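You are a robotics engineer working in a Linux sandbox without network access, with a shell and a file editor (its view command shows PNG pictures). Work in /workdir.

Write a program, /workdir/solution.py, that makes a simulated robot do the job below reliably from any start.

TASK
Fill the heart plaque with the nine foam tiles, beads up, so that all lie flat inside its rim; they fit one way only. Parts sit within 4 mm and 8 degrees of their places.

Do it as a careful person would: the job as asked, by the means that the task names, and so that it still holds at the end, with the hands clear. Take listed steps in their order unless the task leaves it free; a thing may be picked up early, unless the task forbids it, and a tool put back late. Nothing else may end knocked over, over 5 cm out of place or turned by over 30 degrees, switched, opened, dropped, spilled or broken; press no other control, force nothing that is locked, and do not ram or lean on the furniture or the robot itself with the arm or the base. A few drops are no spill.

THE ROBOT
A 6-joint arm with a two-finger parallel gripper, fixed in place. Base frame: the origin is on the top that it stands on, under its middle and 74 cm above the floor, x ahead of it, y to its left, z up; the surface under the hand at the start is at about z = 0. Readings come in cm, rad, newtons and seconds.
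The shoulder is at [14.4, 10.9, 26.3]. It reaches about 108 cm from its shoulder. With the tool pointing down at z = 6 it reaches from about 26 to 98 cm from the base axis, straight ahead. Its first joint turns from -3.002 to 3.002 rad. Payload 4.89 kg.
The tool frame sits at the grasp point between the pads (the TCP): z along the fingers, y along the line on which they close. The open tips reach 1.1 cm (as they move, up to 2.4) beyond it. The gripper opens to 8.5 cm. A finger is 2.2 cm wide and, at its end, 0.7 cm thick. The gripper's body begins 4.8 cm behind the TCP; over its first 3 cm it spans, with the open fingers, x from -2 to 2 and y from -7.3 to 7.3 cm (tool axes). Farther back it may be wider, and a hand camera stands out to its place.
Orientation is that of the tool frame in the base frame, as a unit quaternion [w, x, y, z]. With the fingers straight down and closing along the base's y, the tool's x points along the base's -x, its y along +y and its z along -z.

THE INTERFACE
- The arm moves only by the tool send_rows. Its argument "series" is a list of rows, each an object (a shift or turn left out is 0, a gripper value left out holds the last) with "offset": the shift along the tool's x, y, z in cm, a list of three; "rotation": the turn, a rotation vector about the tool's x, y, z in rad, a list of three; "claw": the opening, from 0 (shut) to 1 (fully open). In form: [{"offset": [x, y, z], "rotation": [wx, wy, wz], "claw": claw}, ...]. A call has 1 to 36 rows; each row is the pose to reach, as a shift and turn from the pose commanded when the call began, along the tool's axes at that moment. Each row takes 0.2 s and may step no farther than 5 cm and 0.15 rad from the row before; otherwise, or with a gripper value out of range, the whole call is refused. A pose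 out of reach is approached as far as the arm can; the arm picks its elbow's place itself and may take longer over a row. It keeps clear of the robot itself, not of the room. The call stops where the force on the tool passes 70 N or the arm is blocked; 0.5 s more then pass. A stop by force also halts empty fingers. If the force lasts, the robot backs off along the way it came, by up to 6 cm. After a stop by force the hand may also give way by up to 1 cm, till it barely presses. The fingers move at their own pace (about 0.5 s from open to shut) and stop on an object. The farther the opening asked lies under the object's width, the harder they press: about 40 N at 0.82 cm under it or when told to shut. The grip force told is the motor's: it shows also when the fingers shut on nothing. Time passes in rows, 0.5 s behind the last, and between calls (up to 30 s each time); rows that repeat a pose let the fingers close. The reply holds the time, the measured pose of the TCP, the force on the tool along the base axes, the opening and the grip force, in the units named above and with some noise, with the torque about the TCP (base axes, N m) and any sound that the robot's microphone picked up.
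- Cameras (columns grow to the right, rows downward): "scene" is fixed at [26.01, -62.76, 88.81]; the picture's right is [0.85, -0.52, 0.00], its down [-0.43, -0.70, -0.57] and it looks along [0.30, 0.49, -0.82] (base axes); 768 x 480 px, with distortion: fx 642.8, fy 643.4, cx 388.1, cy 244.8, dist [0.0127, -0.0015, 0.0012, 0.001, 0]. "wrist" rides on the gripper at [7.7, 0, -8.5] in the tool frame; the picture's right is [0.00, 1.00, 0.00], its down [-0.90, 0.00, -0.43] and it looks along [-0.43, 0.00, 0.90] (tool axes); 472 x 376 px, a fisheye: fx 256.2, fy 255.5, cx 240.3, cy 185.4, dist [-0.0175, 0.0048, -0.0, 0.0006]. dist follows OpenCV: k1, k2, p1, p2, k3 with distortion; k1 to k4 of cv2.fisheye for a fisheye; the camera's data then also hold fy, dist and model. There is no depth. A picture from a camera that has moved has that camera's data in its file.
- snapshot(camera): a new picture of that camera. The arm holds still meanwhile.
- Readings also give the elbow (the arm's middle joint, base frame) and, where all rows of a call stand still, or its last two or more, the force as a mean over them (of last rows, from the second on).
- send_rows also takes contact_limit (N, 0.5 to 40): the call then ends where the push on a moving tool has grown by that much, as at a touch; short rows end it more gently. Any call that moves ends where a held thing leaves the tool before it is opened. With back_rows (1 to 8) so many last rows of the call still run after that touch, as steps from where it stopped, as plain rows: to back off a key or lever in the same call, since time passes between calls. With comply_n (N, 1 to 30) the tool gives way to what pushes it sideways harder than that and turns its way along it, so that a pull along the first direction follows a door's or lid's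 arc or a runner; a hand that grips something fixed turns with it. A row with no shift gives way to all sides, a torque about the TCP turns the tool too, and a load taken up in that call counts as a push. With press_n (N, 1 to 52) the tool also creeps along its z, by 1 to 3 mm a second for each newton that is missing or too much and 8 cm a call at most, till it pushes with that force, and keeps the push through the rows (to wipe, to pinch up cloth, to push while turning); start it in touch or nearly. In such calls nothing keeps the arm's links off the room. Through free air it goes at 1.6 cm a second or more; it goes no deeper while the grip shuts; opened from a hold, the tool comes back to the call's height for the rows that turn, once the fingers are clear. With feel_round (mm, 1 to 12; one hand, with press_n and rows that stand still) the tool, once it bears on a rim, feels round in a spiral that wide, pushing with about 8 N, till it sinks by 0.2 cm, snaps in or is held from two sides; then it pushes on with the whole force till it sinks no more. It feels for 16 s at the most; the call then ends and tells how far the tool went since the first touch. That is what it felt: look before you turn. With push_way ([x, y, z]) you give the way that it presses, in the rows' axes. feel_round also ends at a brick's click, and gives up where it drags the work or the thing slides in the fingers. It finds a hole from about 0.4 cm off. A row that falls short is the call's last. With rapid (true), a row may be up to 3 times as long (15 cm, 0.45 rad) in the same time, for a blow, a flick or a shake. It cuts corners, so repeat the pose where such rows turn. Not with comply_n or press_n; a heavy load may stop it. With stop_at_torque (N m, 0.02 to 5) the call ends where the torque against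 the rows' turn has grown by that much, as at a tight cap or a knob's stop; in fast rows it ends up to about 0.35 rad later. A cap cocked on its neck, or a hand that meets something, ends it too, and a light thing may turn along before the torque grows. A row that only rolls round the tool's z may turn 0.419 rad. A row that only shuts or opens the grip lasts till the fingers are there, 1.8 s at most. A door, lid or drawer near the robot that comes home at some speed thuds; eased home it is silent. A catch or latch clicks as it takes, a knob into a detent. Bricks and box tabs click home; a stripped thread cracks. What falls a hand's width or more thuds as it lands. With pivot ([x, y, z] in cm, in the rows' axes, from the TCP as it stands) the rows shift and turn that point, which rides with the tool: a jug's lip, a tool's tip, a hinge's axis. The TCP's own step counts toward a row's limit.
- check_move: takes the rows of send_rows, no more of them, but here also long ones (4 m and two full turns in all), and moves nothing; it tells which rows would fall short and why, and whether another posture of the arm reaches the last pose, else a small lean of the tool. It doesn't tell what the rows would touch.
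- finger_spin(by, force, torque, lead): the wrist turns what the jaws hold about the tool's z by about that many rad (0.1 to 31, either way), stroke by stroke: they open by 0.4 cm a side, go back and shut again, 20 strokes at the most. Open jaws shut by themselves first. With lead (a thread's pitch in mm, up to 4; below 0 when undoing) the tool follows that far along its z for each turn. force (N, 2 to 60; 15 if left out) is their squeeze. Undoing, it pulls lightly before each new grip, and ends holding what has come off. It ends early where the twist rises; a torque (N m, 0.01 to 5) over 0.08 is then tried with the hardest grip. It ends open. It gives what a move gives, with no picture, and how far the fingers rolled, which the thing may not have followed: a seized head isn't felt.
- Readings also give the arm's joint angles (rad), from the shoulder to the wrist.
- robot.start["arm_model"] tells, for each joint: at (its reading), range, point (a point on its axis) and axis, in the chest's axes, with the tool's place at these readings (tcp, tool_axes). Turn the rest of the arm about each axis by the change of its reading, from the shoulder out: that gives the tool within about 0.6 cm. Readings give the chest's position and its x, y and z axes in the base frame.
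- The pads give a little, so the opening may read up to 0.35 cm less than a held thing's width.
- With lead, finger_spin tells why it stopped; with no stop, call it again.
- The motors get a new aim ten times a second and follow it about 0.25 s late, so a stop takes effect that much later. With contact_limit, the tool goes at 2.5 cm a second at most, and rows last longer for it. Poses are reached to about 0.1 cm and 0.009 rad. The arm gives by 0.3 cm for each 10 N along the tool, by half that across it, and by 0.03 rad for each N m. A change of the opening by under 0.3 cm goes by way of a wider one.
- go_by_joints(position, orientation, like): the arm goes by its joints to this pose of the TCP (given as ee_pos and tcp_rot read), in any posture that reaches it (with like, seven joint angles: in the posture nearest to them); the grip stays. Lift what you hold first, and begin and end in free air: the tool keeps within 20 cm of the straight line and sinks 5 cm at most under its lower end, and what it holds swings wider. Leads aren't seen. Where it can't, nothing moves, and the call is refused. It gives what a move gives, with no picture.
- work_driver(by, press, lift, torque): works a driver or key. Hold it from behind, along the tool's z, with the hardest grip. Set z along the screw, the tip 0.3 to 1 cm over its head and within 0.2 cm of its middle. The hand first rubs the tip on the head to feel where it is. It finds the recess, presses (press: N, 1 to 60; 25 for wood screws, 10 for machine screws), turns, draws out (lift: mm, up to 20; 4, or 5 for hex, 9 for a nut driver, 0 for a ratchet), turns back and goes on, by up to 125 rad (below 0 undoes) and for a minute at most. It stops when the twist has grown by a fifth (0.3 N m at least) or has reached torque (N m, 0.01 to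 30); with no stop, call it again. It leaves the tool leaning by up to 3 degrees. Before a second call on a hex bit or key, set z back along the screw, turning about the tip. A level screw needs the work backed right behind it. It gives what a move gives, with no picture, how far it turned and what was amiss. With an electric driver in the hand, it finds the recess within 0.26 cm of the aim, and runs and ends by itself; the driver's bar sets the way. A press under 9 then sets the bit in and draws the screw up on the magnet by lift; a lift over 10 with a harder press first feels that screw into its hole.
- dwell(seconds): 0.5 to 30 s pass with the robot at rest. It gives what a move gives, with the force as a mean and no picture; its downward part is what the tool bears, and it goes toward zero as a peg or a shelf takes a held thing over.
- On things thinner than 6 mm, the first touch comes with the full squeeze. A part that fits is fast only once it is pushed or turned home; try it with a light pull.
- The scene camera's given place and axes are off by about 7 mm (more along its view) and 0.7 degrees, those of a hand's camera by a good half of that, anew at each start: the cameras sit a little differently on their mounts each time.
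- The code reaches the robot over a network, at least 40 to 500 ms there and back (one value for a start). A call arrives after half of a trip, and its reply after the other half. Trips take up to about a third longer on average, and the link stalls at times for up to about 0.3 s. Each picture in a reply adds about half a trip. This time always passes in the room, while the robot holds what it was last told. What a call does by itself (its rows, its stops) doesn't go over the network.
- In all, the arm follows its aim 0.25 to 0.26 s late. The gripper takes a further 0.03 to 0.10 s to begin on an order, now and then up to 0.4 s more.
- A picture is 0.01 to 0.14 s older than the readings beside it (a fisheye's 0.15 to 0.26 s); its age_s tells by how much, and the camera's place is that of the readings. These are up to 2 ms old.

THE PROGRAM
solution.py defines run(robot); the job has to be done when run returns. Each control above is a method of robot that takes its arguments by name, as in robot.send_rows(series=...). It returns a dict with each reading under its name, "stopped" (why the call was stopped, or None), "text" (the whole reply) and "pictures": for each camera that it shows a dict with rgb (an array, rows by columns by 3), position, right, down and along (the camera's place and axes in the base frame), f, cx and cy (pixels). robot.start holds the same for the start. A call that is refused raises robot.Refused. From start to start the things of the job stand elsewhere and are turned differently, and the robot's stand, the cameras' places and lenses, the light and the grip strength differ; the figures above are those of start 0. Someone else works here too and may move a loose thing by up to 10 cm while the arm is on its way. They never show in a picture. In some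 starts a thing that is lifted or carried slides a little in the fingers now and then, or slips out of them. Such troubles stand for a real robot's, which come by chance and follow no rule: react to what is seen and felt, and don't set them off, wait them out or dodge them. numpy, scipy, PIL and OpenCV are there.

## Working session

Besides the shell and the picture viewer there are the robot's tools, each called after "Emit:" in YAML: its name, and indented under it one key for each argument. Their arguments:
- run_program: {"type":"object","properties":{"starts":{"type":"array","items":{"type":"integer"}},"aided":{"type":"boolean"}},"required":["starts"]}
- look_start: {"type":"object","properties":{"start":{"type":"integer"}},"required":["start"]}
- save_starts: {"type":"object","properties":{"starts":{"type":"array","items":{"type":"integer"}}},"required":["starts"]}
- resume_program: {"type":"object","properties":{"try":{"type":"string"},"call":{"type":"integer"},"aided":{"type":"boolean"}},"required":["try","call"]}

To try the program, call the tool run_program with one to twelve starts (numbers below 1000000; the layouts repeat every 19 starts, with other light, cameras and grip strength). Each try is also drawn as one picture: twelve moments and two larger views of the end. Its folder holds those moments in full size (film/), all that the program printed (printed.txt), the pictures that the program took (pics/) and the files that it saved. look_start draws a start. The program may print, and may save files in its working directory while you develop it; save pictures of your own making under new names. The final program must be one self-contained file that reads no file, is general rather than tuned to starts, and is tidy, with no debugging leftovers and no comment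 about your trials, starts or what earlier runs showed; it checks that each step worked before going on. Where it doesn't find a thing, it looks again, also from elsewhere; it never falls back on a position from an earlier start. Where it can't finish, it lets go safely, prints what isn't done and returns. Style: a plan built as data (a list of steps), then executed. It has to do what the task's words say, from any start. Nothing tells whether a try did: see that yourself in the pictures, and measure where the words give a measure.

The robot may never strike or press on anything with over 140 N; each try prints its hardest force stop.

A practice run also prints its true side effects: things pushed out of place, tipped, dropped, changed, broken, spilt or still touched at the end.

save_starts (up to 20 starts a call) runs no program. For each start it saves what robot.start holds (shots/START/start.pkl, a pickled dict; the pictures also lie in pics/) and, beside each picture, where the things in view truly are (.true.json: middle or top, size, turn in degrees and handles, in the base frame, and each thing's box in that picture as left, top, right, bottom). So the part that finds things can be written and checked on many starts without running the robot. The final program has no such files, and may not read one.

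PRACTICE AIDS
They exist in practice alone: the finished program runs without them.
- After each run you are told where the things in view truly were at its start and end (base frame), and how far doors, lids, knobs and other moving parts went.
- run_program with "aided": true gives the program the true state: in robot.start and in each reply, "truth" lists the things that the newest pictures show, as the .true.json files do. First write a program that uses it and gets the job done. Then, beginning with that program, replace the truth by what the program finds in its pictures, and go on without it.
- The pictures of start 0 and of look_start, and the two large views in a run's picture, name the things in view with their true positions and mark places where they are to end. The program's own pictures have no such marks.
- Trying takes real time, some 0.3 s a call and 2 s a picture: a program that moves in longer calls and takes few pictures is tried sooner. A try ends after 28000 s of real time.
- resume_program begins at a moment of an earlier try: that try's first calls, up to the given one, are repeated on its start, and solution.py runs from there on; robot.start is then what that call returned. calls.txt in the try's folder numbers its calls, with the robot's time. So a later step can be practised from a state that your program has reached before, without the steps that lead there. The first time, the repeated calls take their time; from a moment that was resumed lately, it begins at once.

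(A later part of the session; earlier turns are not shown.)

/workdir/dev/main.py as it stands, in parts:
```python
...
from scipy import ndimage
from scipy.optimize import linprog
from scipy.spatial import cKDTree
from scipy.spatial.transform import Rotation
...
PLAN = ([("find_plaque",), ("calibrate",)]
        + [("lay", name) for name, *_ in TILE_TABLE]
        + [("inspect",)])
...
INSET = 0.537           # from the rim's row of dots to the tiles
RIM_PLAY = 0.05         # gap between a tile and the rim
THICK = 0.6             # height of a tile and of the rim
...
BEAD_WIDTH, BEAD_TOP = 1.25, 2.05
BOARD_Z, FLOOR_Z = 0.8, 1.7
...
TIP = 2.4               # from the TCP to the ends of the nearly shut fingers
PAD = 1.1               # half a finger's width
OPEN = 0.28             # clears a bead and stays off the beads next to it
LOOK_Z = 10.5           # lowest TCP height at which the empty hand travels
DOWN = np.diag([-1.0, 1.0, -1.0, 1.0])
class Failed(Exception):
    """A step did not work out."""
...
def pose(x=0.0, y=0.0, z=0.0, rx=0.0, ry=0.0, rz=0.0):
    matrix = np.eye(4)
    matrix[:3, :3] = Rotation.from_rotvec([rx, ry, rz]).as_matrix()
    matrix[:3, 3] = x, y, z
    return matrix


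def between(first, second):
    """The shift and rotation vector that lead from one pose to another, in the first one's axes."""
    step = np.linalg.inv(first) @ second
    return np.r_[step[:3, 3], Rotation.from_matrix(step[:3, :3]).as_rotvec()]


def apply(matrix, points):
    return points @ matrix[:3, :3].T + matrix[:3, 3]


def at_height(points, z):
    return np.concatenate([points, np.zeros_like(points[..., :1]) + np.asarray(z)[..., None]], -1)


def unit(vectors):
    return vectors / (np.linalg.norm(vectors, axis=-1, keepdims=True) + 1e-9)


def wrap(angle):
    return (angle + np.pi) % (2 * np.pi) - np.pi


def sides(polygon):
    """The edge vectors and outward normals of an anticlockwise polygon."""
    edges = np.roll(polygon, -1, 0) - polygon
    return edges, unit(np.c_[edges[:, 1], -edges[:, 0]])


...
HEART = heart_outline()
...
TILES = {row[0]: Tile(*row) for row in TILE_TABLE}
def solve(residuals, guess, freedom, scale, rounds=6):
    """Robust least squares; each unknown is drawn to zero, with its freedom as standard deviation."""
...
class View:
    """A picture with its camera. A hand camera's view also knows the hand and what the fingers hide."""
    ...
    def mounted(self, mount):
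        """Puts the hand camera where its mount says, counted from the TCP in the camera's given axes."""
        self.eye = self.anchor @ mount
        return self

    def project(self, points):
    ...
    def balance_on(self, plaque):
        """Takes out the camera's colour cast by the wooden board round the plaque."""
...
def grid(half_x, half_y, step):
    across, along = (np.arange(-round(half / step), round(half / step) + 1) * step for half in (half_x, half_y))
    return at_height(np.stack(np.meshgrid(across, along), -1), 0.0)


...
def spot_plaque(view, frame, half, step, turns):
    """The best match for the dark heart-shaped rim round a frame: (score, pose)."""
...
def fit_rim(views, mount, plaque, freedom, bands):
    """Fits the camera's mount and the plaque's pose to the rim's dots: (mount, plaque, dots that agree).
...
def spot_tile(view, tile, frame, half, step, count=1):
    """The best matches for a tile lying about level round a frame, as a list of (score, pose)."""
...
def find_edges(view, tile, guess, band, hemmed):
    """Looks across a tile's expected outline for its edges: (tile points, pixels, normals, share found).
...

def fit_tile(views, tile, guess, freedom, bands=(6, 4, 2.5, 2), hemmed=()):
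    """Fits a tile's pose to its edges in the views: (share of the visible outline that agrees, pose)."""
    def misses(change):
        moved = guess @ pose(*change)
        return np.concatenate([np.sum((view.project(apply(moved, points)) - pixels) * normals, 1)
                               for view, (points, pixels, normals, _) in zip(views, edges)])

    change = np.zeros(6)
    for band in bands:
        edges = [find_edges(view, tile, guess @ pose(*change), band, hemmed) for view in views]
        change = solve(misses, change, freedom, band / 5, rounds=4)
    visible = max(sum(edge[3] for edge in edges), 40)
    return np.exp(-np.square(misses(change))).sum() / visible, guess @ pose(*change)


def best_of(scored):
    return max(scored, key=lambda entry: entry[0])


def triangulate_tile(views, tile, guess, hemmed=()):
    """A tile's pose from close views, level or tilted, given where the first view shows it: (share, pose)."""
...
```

View /workdir/tmp/a.png

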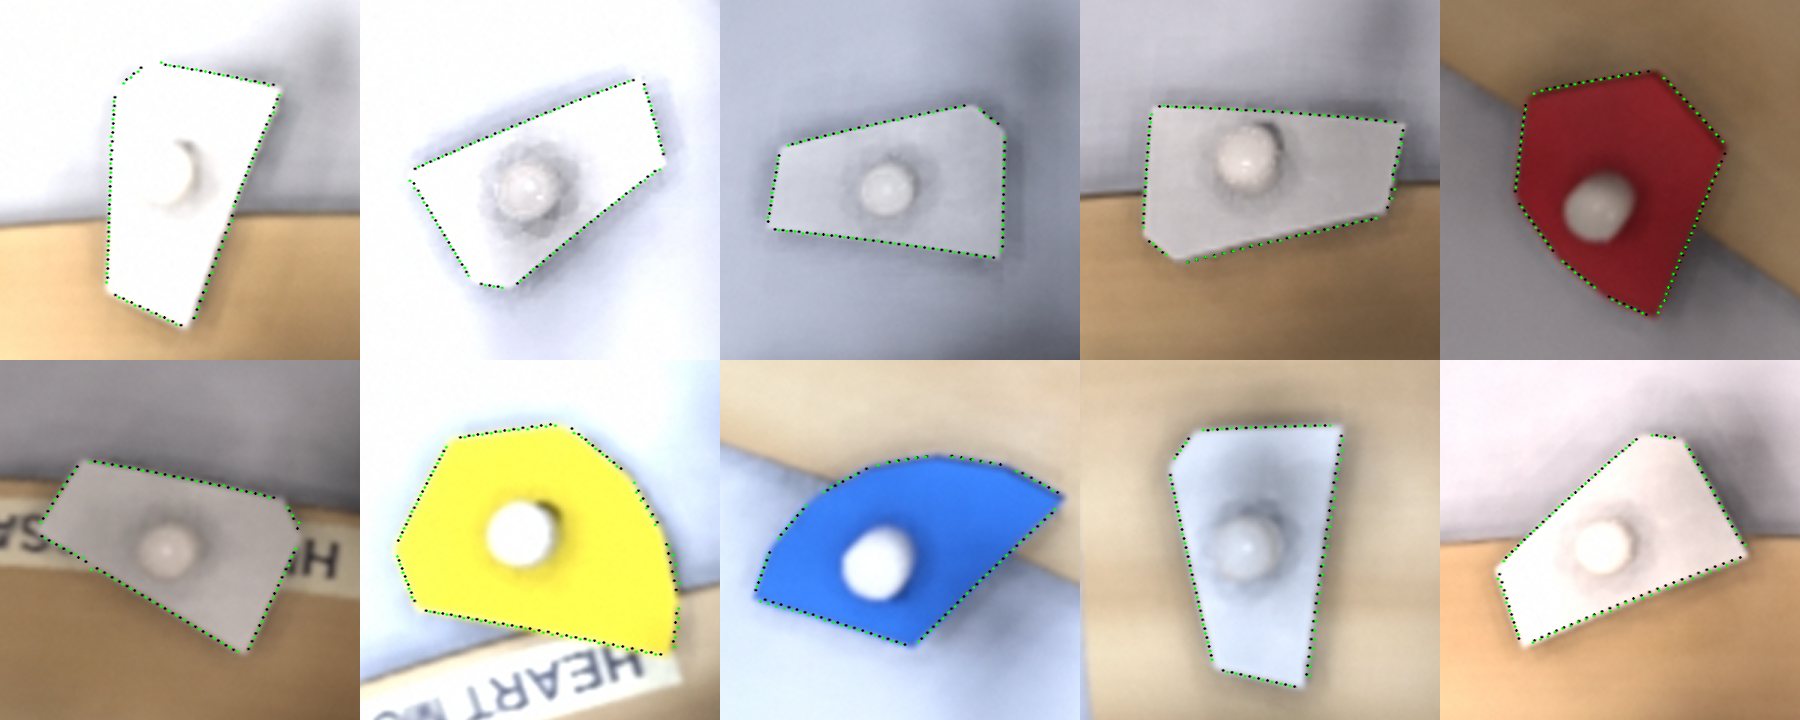

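```bash
cd /workdir/dev && python3 - <<'E'
s=open('main.py').read()
s=s.replace("from scipy.optimize import linprog\n","")
a=s.index("def fit_tile("); b=s.index("def best_of")
s=s[:a]+'''def fit_tile(views, tile, guess, freedom, bands=(6, 4, 2.5, 2), hemmed=()):
    """Fits a tile's pose to its edges in the views: (share of the visible outline that agrees, pose).

    A seventh unknown takes up how far the outline swells or shrinks with the exposure.
    """
    def misses(change):
        moved = guess @ pose(*change[:6])
        return change[6] + np.concatenate([np.sum((view.project(apply(moved, points)) - pixels) * normals, 1)
                                           for view, (points, pixels, normals, _) in zip(views, edges)])

    change = np.zeros(7)
    for band in bands:
        edges = [find_edges(view, tile, guess @ pose(*change[:6]), band, hemmed) for view in views]
        change = solve(misses, change, (*freedom, 0.15), band / 5, rounds=4)
    visible = max(sum(edge[3] for edge in edges), 40)
    return np.exp(-np.square(misses(change))).sum() / visible, guess @ pose(*change[:6])


'''+s[b:]
s+='''

# --------------------------------------------------------------------------------------------- arm

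class Arm:
    """Moves the hand to poses in the base frame, along paths that keep the last joint in its range."""

    def __init__(self, robot):
        self.robot, self.reading = robot, robot.start
        model = robot.start["arm_model"]
        points = np.array(model["point"], float)
        self.base = points[0, :2] + robot.start["chest position"][:2]
        self.sideways = (points[5] - points[0]) @ model["axis"][1]
        self.length = (model["tcp"] - points[5]) @ model["axis"][6]

    @property
    def hand(self):
        turn = Rotation.from_quat(np.roll(self.reading["tcp_rot"], -1))
        return pose(*self.reading["ee_pos"], *turn.as_rotvec())

    @property
    def width(self):
        return self.reading["width"]

    def wrist(self, hand):
        """The wrist's distance from the base axis, and the first joint's angle."""
        x, y = (hand[:2, 3] - self.length * hand[:2, 2]) - self.base
        return np.hypot(x, y), np.arctan2(y, x) - np.arcsin(min(self.sideways / np.hypot(x, y), 1))

    def split(self, hand):
        """A hand pose as radius, azimuth, height, lean about x and y, and roll from the joint's middle."""
        x, y = hand[:2, 3] - self.base
        lean = unit(np.array([hand[1, 2], -hand[0, 2]])) * np.arccos(np.clip(-hand[2, 2], -1, 1))
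        level = pose(0, 0, 0, *-lean) @ hand @ DOWN
        roll = wrap(np.arctan2(level[1, 0], level[0, 0]) - self.wrist(hand)[1])
        return np.array([np.hypot(x, y), np.arctan2(y, x), hand[2, 3], *lean, roll])

    def join(self, radius, azimuth, z, lean_x, lean_y, roll):
        leaning = pose(*(self.base + radius * np.array([np.cos(azimuth), np.sin(azimuth)])), z, lean_x, lean_y)
        return leaning @ pose(rz=self.wrist(leaning @ DOWN)[1] + roll) @ DOWN

    def path(self, targets, step, turn):
        poses = [self.hand]
        for target in targets:
            start, way = self.split(poses[-1]), self.split(target) - self.split(poses[-1])
            length = np.linalg.norm([way[0], way[1] * (start[0] + max(way[0], 0)), way[2]])
            bend = np.linalg.norm(way[3:5]) + abs(way[5]) + abs(self.wrist(target)[1] - self.wrist(poses[-1])[1])
            count = int(max(length / step, bend / turn)) + 1
            while True:
                leg = [self.join(*(start + way * k / count)) for k in range(1, count + 1)]
                if all(np.linalg.norm(between(*pair)[3:]) < turn for pair in zip(poses[-1:] + leg, leg)):
                    break
                count += 1
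            poses += leg
        return poses

    @staticmethod
    def rows(poses):
        steps = [between(poses[0], later) for later in poses[1:]]
        return [{"offset": step[:3].tolist(), "rotation": step[3:].tolist()} for step in steps]

    def reaches(self, *targets):
        try:
            reply = self.robot.check_move(series=self.rows(self.path(targets, 15, 0.6)))
        except self.robot.Refused:
            return False
        return "fall short" not in reply["text"]

    def move(self, *targets, step=4.0, hold=0, touch=None):
        """Goes through the targets, then stands for some rows. Tells whether nothing stopped it."""
        poses = self.path(targets, step, 0.145)
        poses += poses[-1:] * hold
        guard = {"contact_limit": touch} if touch else {}
        for first in range(0, len(poses) - 1, 36):
            self.reading = self.robot.send_rows(series=self.rows(poses[first:first + 37]), **guard)
            if self.reading["stopped"]:
                return False
        return True

    def travel(self, *targets, **options):
        if not self.move(*targets, **options):
            raise Failed(f"the arm stopped: {self.reading['stopped']}")

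    def settle(self, target, tolerance):
        """Works the fingertips onto their target against the joints' friction."""
        for _ in range(8):
            miss = between(self.hand @ pose(z=TIP), target @ pose(z=TIP))
            if np.linalg.norm(miss * [1, 1, 0.5, 2, 2, 3]) < tolerance:
                break
            self.travel(self.hand @ pose(*(0.7 * between(self.hand, target))), hold=1)

    def claw(self, opening):
        self.reading = self.robot.send_rows(series=[{"claw": opening}] * 3)

    def raised(self, z):
        """The hand's pose, lifted to at least this height."""
        return pose(z=max(z - self.hand[2, 3], 0)) @ self.hand


# --------------------------------------------------------------------------------------------- job

def grip_pose(turn, lean):
    """The hand's pose in a tile's frame for holding the bead, leaning about the line of closing."""
    aside = 1.1 * lean
    gap = 0.22 + (PAD - abs(aside)) * np.sin(abs(lean)) * 0.9
    return pose(z=THICK + gap, rz=turn) @ DOWN @ pose(ry=lean) @ pose(x=aside, z=-TIP)


def blindness(tile, turn):
    """How uncertain a held tile's pose is, given the part of its outline that the fingers leave in sight."""
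    x, y = (tile.marks @ grip_pose(turn, 0)[:2, :2]).T
    shown = np.abs(y) > 1.9 + (PAD - x) / 3
    shown |= x > 0.9
    points, normals = tile.marks[shown], tile.normals[tile.mark_edge[shown]]
    slopes = np.c_[normals, (points[:, 0] * normals[:, 1] - points[:, 1] * normals[:, 0]) / 3, np.ones(len(points))]
    return np.sqrt(np.trace(np.linalg.inv(slopes.T @ slopes + 0.1 * np.eye(4))))


def roomiest_entry(tile, laid):
    """The pose near a tile's place that leaves the widest gap to the rim and to the laid tiles."""
    normals = sides(HEART)[1]
    before = np.roll(normals, 1, 0)
    wall = HEART - (INSET - RIM_PLAY) * (normals + before) / (1 + np.sum(normals * before, 1))[:, None]
    blocks = [np.array([HEART[k - 1], HEART[k], wall[k], wall[k - 1]]) for k in range(len(HEART))]
    blocks += [apply(place, at_height(TILES[name].corners, 0.0))[:, :2] for name, place in laid.items()]
    shifts = grid(0.6, 0.6, 0.02)[..., :2].reshape(-1, 2)
    corners, room = tile.corners + tile.snug[:2, 3], 0.25
    for block in blocks:
        axes = np.vstack([sides(block)[1], -tile.normals]).T
        room = np.minimum(room, np.max((corners @ axes).min(0) - (block @ axes).max(0) + shifts @ axes, 1))
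    return pose(*shifts[np.argmax(room - 0.1 * np.linalg.norm(shifts, axis=1))]) @ tile.snug


def is_seated(tile, place):
    """Whether a pose in the plaque's frame has the tile flat on the floor at its own place."""
    off = between(tile.home, place)
    return np.hypot(*off[:2]) < 0.3 and abs(off[2]) < 0.2 and np.hypot(*off[3:5]) < 0.07 and abs(off[5]) < 0.09


class Job:
    """The steps of the plan, and what they have found out."""

    def __init__(self, robot):
        self.robot, self.arm = robot, Arm(robot)
        pictures = robot.start["pictures"]
        first = View(pictures["wrist"], self.arm.hand, self.arm.width)
        self.mount, self.balance = np.linalg.inv(first.anchor) @ first.eye, np.ones(3)
        self.overviews = [View(pictures["scene"])]
        self.plaque = None
        self.laid = {}          # name: pose in the plaque's frame, for tiles seen seated

    # Looking

    def snap(self):
        view = View(self.robot.snapshot(camera="wrist")["pictures"]["wrist"], self.arm.hand, self.arm.width)
        view.balance = self.balance
        return view.mounted(self.mount)

    def snap_scene(self):
        return View(self.robot.snapshot(camera="scene")["pictures"]["scene"])

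    def look(self, spot, height=LOOK_Z, back=4.0, side=0.0, roll=0.0, pitch=0.0):
        """Takes a hand camera view of a spot, leaning out or in as far as the arm's reach demands."""
        radius, azimuth = self.arm.split(spot @ DOWN)[:2]
        for lean in (0, 0.15, -0.15, 0.3, -0.3, 0.45, 0.6):
            over = self.arm.join(radius, azimuth, 0, -lean * np.sin(azimuth), lean * np.cos(azimuth), roll)
            hand = over @ pose(-back, side, -height, ry=pitch)
            hand[2, 3] = height
            way = [self.arm.raised(LOOK_Z), hand] if self.arm.hand[2, 3] < LOOK_Z - 1 else [hand]
            if self.arm.wrist(hand)[0] > 28 and self.arm.reaches(*way):
                self.arm.travel(*way, hold=3)
                return self.snap()
        raise Failed("a place to look from is out of reach")

    def hints(self, tile, views):
        """Where the views suggest that a tile lies, the likeliest first."""
        board = self.plaque @ pose(z=BOARD_Z - FLOOR_Z)
        found = [entry for view in views for entry in spot_tile(view, tile, board, (48, 34), 0.16, 4)]
        spots = []
        for score, spot in sorted(found, key=lambda entry: -entry[0]):
            apart = all(np.linalg.norm(between(spot, other)[:2]) > 5 for other in spots)
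            if score > 0.3 and apart and np.linalg.norm(spot[:2, 3] - self.arm.base) > 12:
                spots.append(spot)
        return spots[:3]

    def measure(self, tile, spot, roll):
        """A tile's pose from close views round a spot, or None if it is not there."""
        for _ in range(3):
            views = [self.look(spot, back=6.0, side=3.5, roll=roll)]
            inside = np.linalg.norm(between(self.plaque, spot)[:2]) < 10
            level = self.plaque[2, 3] + (0 if inside else BOARD_Z - FLOOR_Z)
            score, guess = spot_tile(views[0], tile, pose(*spot[:2, 3], level), (14, 14), 0.1)[0]
            if score < 0.3:
                return None
            moved, spot = np.linalg.norm(between(spot, guess)[:2]), guess
            if moved < 4:
                break
        views += [self.look(spot, back=back, side=side, roll=roll) for back, side in ((6.0, -3.5), (1.0, 0.0))]
        hemmed = ("rim", *self.laid) if inside else ()
        share, lying = triangulate_tile(views, tile, guess, hemmed)
        x, y, z = lying[:3, 3]
        ground = min(self.plaque[2, 3] - FLOOR_Z + np.array([0, BOARD_Z, FLOOR_Z]), key=lambda top: abs(top - z))
        flat = pose(x, y, ground, rz=np.arctan2(lying[1, 0], lying[0, 0]))
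        flat_share, flat = fit_tile(views, tile, flat, (1, 1, 1e-4, 1e-5, 1e-5, 0.3), (4, 2.5, 2), hemmed)
        if flat_share > share - 0.12:
            lying = flat
        return lying if share > 0.55 else None

    def locate(self, tile, last_seen=None):
        """Finds a tile: where it was last, where the pictures so far suggest, or by looking round anew."""
        def spots():
            if last_seen is not None:
                yield last_seen, np.clip(self.arm.split(self.arm.hand)[5], -2.6, 2.6)
            else:
                yield from ((spot, 0.0) for spot in self.hints(tile, self.overviews))
            for x, y, roll in ((0, 0, 1.5), (18, 0, 0), (-15, 0, 0), (15, -14, 1.5), (-12, -14, -1.5), (0, 16, 1.5)):
                view = self.look(self.plaque @ pose(x, y), height=26, roll=roll)
                self.overviews = [view, self.snap_scene().balance_on(self.plaque)]
                yield from ((spot, roll / 2) for spot in self.hints(tile, self.overviews))

        for spot, roll in spots():
            try:
                lying = self.measure(tile, spot, roll)
            except Failed as trouble:
                print(f"{tile.name}: {trouble}")
                continue
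            if lying is not None:
                return lying
        raise Failed(f"the {tile.name} tile is nowhere to be seen with its bead up")

    def in_hand(self, tile, held):
        """Looks at the held tile over the plaque: updates the plaque's pose, gives the tile's in the hand."""
        self.check_grip()
        view = self.snap()
        _, plaque, dots = fit_rim([view], self.mount, self.plaque, [1e-6] * 6 + [0.1, 0.1, 1e-6, 1e-6, 1e-6, 0.01], (4,))
        if dots > 25:
            self.plaque = plaque
        firm_share, firm = fit_tile([view], tile, view.hand @ held, (0.3, 0.3, 0.01, 0.003, 0.003, 0.1), (8, 5, 3, 2, 2))
        share, slid = fit_tile([view], tile, firm, (0.5, 0.5, 0.5, 0.1, 0.1, 0.2), (8, 5, 3, 2, 2))
        if max(share, firm_share) < 0.4:
            return held
        return np.linalg.inv(view.hand) @ (slid if share > firm_share + 0.12 else firm)

    # Handling

    def check_grip(self):
        if not BEAD_WIDTH - 0.45 < self.arm.width < BEAD_WIDTH + 0.3:
            raise Failed(f"the fingers do not hold the bead (opening {self.arm.width} cm)")

    def choose_grip(self, tile, lying):
        """The reachable grip that leans least and shows the held tile best."""
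        options = []
        for turn in np.arange(0, 6.28, np.pi / 12):
            for lean in (0, 0.15, -0.15, 0.3, -0.3, 0.42, -0.42, 0.54, -0.54):
                grip = grip_pose(turn, lean)
                ends = lying @ grip, self.plaque @ tile.home @ grip
                rolls = np.array([self.arm.split(end)[5] for end in ends])
                if np.abs(rolls).max() < 2.7 and 28.5 < self.arm.wrist(ends[0])[0] < 91:
                    options.append((blindness(tile, turn) + 4 * abs(lean) + 0.02 * np.ptp(rolls), grip))
        for _, grip in sorted(options, key=lambda option: option[0]):
            hand = lying @ grip
            if self.arm.reaches(pose(z=LOOK_Z - hand[2, 3]) @ hand, pose(z=-0.3) @ hand):
                return grip
        raise Failed("no grip on the bead is in reach")

    def pick_up(self, tile, lying):
        """Takes a tile by its bead and gives its pose in the hand."""
        grip = self.choose_grip(tile, lying)
        ready = lying @ pose(z=BEAD_TOP - THICK + 0.4) @ grip
        self.arm.travel(pose(z=LOOK_Z - ready[2, 3]) @ ready, pose(z=1) @ ready)
        self.arm.travel(ready, hold=2)
        self.arm.settle(ready, 0.12)
        hemmed = ("rim", *self.laid) if np.linalg.norm(between(self.plaque, lying)[:2]) < 10 else ()
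        share, now = fit_tile([self.snap()], tile, lying, (0.3, 0.3, 0.05, 0.02, 0.02, 0.1), hemmed=hemmed)
        if share < 0.35 or np.linalg.norm(between(lying, now)[:2]) > 0.35:
            raise Failed("the tile is no longer where it was seen")
        if not self.arm.move(lying @ grip, step=0.25, touch=5, hold=1):
            if between(lying @ grip, self.arm.hand)[2] < -0.5:
                raise Failed("the fingers met something above the tile")
            self.arm.travel(pose(z=0.15) @ self.arm.hand)
        self.arm.claw(0.0)
        self.check_grip()
        held = np.linalg.inv(self.arm.hand) @ lying
        held[1, 3] = 0
        return held

    def put_in(self, tile, held):
        """Carries the held tile over its place, lowers it into the plaque and slides it snug."""
        def hand_for(place, height):
            return self.plaque @ place @ pose(z=height) @ np.linalg.inv(held)

        entry = roomiest_entry(tile, self.laid)
        over = hand_for(entry, BEAD_TOP + 1.0)
        self.arm.travel(self.arm.raised(over[2, 3]), step=1.0)
        self.check_grip()
        self.arm.travel(over, step=3.0, hold=3)
        held = self.in_hand(tile, held)
        for _ in range(3):
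            self.arm.move(hand_for(entry, THICK + 0.9), step=0.4, touch=5, hold=3)
            held = self.in_hand(tile, held)
            for height in (0.6, 0.4, 0.25):
                self.arm.move(hand_for(entry, THICK + height), step=0.2, touch=4, hold=1)
            self.arm.settle(hand_for(entry, THICK + 0.25), 0.05)
            self.arm.move(hand_for(entry, -0.6), step=0.1, touch=4)
            self.check_grip()
            if between(self.plaque, self.arm.hand @ held)[2] < 0.25:
                break
        else:
            raise Failed("the tile does not sink to the plaque's floor")
        sunk = between(self.plaque, self.arm.hand @ held)[2] + 0.08
        for _ in range(4):
            target = hand_for(tile.snug, sunk)
            if np.linalg.norm(between(self.plaque @ tile.snug, self.arm.hand @ held)[:2]) < 0.035:
                break
            if not self.arm.move(target, step=0.12, touch=5, hold=1):
                break

    def let_go(self):
        """Sets down whatever the fingers hold, opens them and rises clear."""
        if 0.3 < self.arm.width < BEAD_WIDTH + 0.3:
            self.arm.move(pose(z=TIP - self.arm.hand[2, 3]) @ self.arm.hand, step=0.1, touch=3)
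        self.arm.claw(OPEN)
        self.arm.move(pose(z=2) @ self.arm.hand, step=1.0)

    # Steps of the plan

    def find_plaque(self):
        self.arm.claw(OPEN)
        views = self.overviews
        for azimuth in (0.0, 0.8, -0.8, 1.5, -1.5, None):
            score, spot = best_of(spot_plaque(view, pose(*self.arm.base, FLOOR_Z), 95, 0.3, np.arange(0, 6.28, 0.08))
                                  for view in views)
            if score > 0.35:
                view = self.look(spot, height=26)
                score, plaque = spot_plaque(view, spot, 22, 0.15, np.arange(0, 6.28, 0.03))
                if score > 0.4:
                    self.plaque, self.balance = plaque, view.balance_on(plaque).balance
                    self.overviews = [self.overviews[0].balance_on(plaque), view]
                    return
            if azimuth is not None:
                views = [self.look(self.arm.join(55, azimuth, 0, 0, 0, 0) @ DOWN, height=32), self.snap_scene()]
        raise Failed("the heart plaque is nowhere to be seen")

    def calibrate(self):
        """Feels the height of the plaque's floor, then fits the camera's mount to the dots on the rim."""
        radius, azimuth, floor = self.arm.split(self.plaque @ DOWN)[:3]
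        on_floor = self.arm.join(radius, azimuth, floor + TIP, 0, 0, -2.0)
        self.arm.travel(pose(z=3) @ on_floor)
        if self.arm.move(pose(z=0.6) @ on_floor, step=0.4, touch=4):
            if self.arm.move(pose(z=-2) @ on_floor, step=0.1, touch=4):
                raise Failed("the plaque's floor cannot be felt")
        self.plaque[2, 3] = self.arm.hand[2, 3] - TIP
        for _ in range(2):
            views = [self.look(self.plaque, 8.5, back, side, roll, pitch) for back, side, roll, pitch in
                     ((3, 3, -2.0, 0), (2, -3, -0.7, 0.2), (3, 3, 0.7, 0), (2, -3, 2.0, 0.2))]
            guess = spot_plaque(views[0], self.plaque, 16, 0.15, np.arange(-0.3, 0.3, 0.02))[1]
            freedom = (0.6, 0.6, 1, 0.02, 0.02, 0.02, 1, 1, 1e-3, 1e-4, 1e-4, 0.1)
            mount, plaque, dots = fit_rim(views, self.mount, guess, freedom, (16, 8, 4, 2))
            if dots > 50:
                self.mount, self.plaque = mount, plaque
                self.overviews[-1].mounted(mount)
                return
        raise Failed("the dots on the rim do not match the heart")

    def lay(self, name):
        """Brings a tile to its place, again and again until it is seen seated there."""
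        tile = TILES[name]
        last_seen = self.plaque @ self.laid.pop(name) if name in self.laid else None
        for tries_left in reversed(range(7)):
            lying = self.locate(tile, last_seen)
            place = np.linalg.inv(self.plaque) @ lying
            if is_seated(tile, place):
                self.laid[name] = place
                return
            if tries_left:
                try:
                    self.put_in(tile, self.pick_up(tile, lying))
                except Failed as trouble:
                    print(f"{name}: {trouble}")
                last_seen = pose(*self.arm.hand[:2, 3])
                self.let_go()
        raise Failed(f"the {name} tile would not seat")

    def inspect(self):
        """Looks over the whole heart, and lays once more whatever is missing or out of place."""
        for _ in range(2):
            roll = np.clip(self.arm.split(self.arm.hand)[5], -2.6, 2.6)
            views = [self.look(self.plaque, 13, 6.0, side, roll) for side in (-4, 4)]
            doubtful = []
            for name, tile in TILES.items():
                share, lying = fit_tile(views, tile, self.plaque @ tile.snug, (0.5, 0.5, 0.3, 0.05, 0.05, 0.1),
                                        hemmed=("rim", *TILES))
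                if name not in self.laid or share < 0.5 or not is_seated(tile, np.linalg.inv(self.plaque) @ lying):
                    doubtful.append(name)
            if not doubtful:
                return
            for name in doubtful:
                self.attempt("lay", name)

    def attempt(self, step, *arguments):
        try:
            getattr(self, step)(*arguments)
        except (Failed, self.robot.Refused) as trouble:
            print(f"{step} failed: {trouble}")
            self.let_go()
            return False
        return True


def run(robot):
    job = Job(robot)
    for step, *arguments in PLAN:
        if not job.attempt(step, *arguments) and step != "lay":
            break
    job.arm.move(job.arm.raised(25))
    missing = [name for name in TILES if name not in job.laid]
    print(f"Not done: no seated tile in {', '.join(missing)}." if missing else "All nine tiles lie flat in the heart.")
'''
open('main.py','w').write(s)
E
cat > dbg.py <<'E'

# ---- debugging appendix
import pickle as _pk, traceback as _tb
np.set_printoptions(precision=3,suppress=True,linewidth=200)
_L=[]; _F=[None]; _N=[0]; _T={}; _J=[None]; _D=[0]
_SZ={(4.5,5.9):'red',(5.1,6.1):'yellow',(4.4,5.9):'blue',(4.7,7.4):'green',(5.6,5.6):'orange',(4.9,5.1):'purple',(5.8,5.7):'pink',(5.1,5.4):'teal',(5.1,5.8):'white'}
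def _p(*a): print(*a,file=_F[0],flush=True)
def _truth(r):
    T=r.get('truth') or []
    if isinstance(T,dict): T=T['things']
    _T.clear()
    for t in T: _T[_SZ.get(tuple(t['size'][:2]),t['name'])]=t
class _R:
    def __init__(s,r): s.r=r; s.start=r.start; s.Refused=r.Refused
    def send_rows(s,**k):
        r=s.r.send_rows(**k); _N[0]+=1; l=k['series'][-1]
        _p(f"  #{_N[0]} t{r['clock']} n{len(k['series'])}",k.get('contact_limit',''),np.array(l.get('offset',[])),l.get('claw',''),'->',r['ee_pos'],'F',r['contact_force'],'w',r['width'],r['gripper_force'],(r['stopped'] or '')[:70],[x for x in r['text'].split('\n') if 'sound' in x or 'heard' in x] or '')
        return r
    def check_move(s,**k):
        r=s.r.check_move(**k); _N[0]+=1
        if 'every row is in reach' not in r['text']: _p('  check',r['text'][:200])
        return r
    def snapshot(s,**k):
        r=s.r.snapshot(**k); _N[0]+=1; _truth(r); _p(f'  #{_N[0]} snap',k['camera']); return r
_vi=View.__init__
def _init(s,picture,hand=None,width=0.0):
    _vi(s,picture,hand,width); s.png=cv2.imencode('.png',picture['rgb'])[1]; s.n=_N[0]; s.truth=dict(_T)
View.__init__=_init
def _vd(v): return {k:x for k,x in v.__dict__.items() if k not in('rgb','splines')}
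def _vs(tile,Q):
    o=f"in plaque {between(_J[0].plaque@tile.home,Q)}" if np.linalg.norm(between(_J[0].plaque@tile.home,Q)[:2])<3 else f"at {Q[:3,3]} tilt {np.degrees(np.arccos(min(Q[2,2],1))):.1f}"
    t=_T.get(tile.name)
    if t:
        cen=apply(Q,np.r_[(tile.corners.max(0)+tile.corners.min(0))/2,1.02])
        o+=f" | ERR {cen-t['centre']} yaw {np.degrees(wrap(np.arctan2(Q[1,0],Q[0,0])-np.radians(t['yaw']))):.1f} truetilt {t['tilt']}"
    return o
def _wrapfit(name):
    f=globals()[name]
    def g(views,tile,*a,**k):
        _D[0]+=1
        try: r=f(views,tile,*a,**k)
        finally: _D[0]-=1
        if not _D[0]:
            _p(name,tile.name,f'{r[0]:.2f}',_vs(tile,r[1])); _L.append((name,_tb.extract_stack()[-2].name,[_vd(v) for v in views],tile.name,a,k,r,_J[0].plaque.copy(),dict(_J[0].laid)))
        return r
    globals()[name]=g
for _n in ('fit_tile','triangulate_tile','fit_held','fit_lying'):
    if _n in globals(): _wrapfit(_n)
def _wrapf(name,show):
    f=globals()[name]
    def g(*a,**k):
        r=f(*a,**k); _p(name,show(r,*a)); return r
    globals()[name]=g
_wrapf('fit_rim',lambda r,v,m,p,*a:(between(m,r[0]) if len(v)>2 else '',between(p,r[1]),r[2]))
_wrapf('spot_plaque',lambda r,*a:(round(r[0],2),between(pose(),r[1])))
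_wrapf('spot_tile',lambda r,v,t,*a:(_L.append(('spot_tile','',[_vd(v)],t.name,a,{},r,None,None)),t.name,[(round(float(s),2),p[:2,3].round(1).tolist()) for s,p in r])[1:])
_wrapf('roomiest_entry',lambda r,t,*a:between(t.home,r))
_ji=Job.__init__
def _jinit(s,r): _ji(s,r); _J[0]=s
Job.__init__=_jinit
_ih=Job.in_hand
def _inh(s,t,h,*a,**k):
    r=_ih(s,t,h,*a,**k); _p('HELD',r[:3,3],'change',r[:3,3]-h[:3,3],h[:3,:3]@between(h,r)[3:]); return r
Job.in_hand=_inh
_print=print
def print(*a,**k):
    _print(*a,**k)
    if 'file' not in k: _print('PRINT',*a,file=_F[0])
_run=run
def run(robot):
    _F[0]=open('debug.txt','w'); _truth(robot.start)
    try: _run(_R(robot))
    except Exception: print(_tb.format_exc())
    finally:
        _pk.dump(_L,open('fits.pkl','wb')); _F[0].close()
E
cat > mk.sh <<'E'
cd /workdir; cat dev/main.py dev/dbg.py > solution.py; python3 -c "import solution"
E
sh mk.sh; df -h /workdir | tail -1
```

```text
/dev/vda        252G  1.6G   80G   2% /
```

Emit:
run_program:
  starts: [19]
  aided: true

```text
start 19: the program ran to its end; ended at 737 s after 518 calls; force stops 0; side effects: none; picture: runs/008_start19/film.png
truly, at the start (base frame, cm): foam tile middle [79.4, -42.4, 1.8], turned 107.0 degrees; foam tile middle [36.5, -25.0, 1.6], turned -162.0 degrees; foam tile middle [81.7, -25.8, 1.8], turned -154.0 degrees; foam tile middle [52.4, 8.1, 1.6], turned -26.0 degrees; foam tile middle [62.3, -41.5, 1.8], turned 112.0 degrees; foam tile middle [73.7, -16.2, 1.8], turned -27.0 degrees; foam tile middle [45.6, 1.0, 1.8], turned -87.0 degrees; foam tile middle [47.9, -33.1, 1.8], turned -52.0 degrees; foam tile middle [64.3, -29.9, 1.8], turned -110.0 degrees; heart mosaic board middle [53.7, -17.7, 0.8], turned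 -45.0 degrees; heart plaque middle [53.6, -17.8, 1.6], turned -45.0 degrees
truly, at the end (base frame, cm): foam tile middle [55.6, -12.6, 2.7], turned -45.0 degrees; foam tile middle [58.9, -16.2, 2.7], turned -46.0 degrees; foam tile middle [52.7, -9.7, 2.7], turned -46.0 degrees; foam tile middle [60.8, -19.4, 2.7], turned -45.0 degrees; foam tile middle [50.1, -13.4, 2.7], turned -46.0 degrees; foam tile middle [53.9, -17.1, 2.7], turned -46.0 degrees; foam tile middle [56.2, -21.3, 2.7], turned -46.0 degrees; foam tile middle [49.5, -18.3, 2.7], turned -46.0 degrees; foam tile middle [51.1, -21.8, 2.7], turned -50.0 degrees; heart plaque middle [53.5, -17.8, 1.6], turned -46.0 degrees; heart mosaic board middle [53.7, -17.7, 0.8], turned -45.0 degrees
yellow: the tile is no longer where it was seen
orange: the tile does not sink to the plaque's floor
orange: the tile does not sink to the plaque's floor
white: the tile does not sink to the plaque's floor
All nine tiles lie flat in the heart.
```

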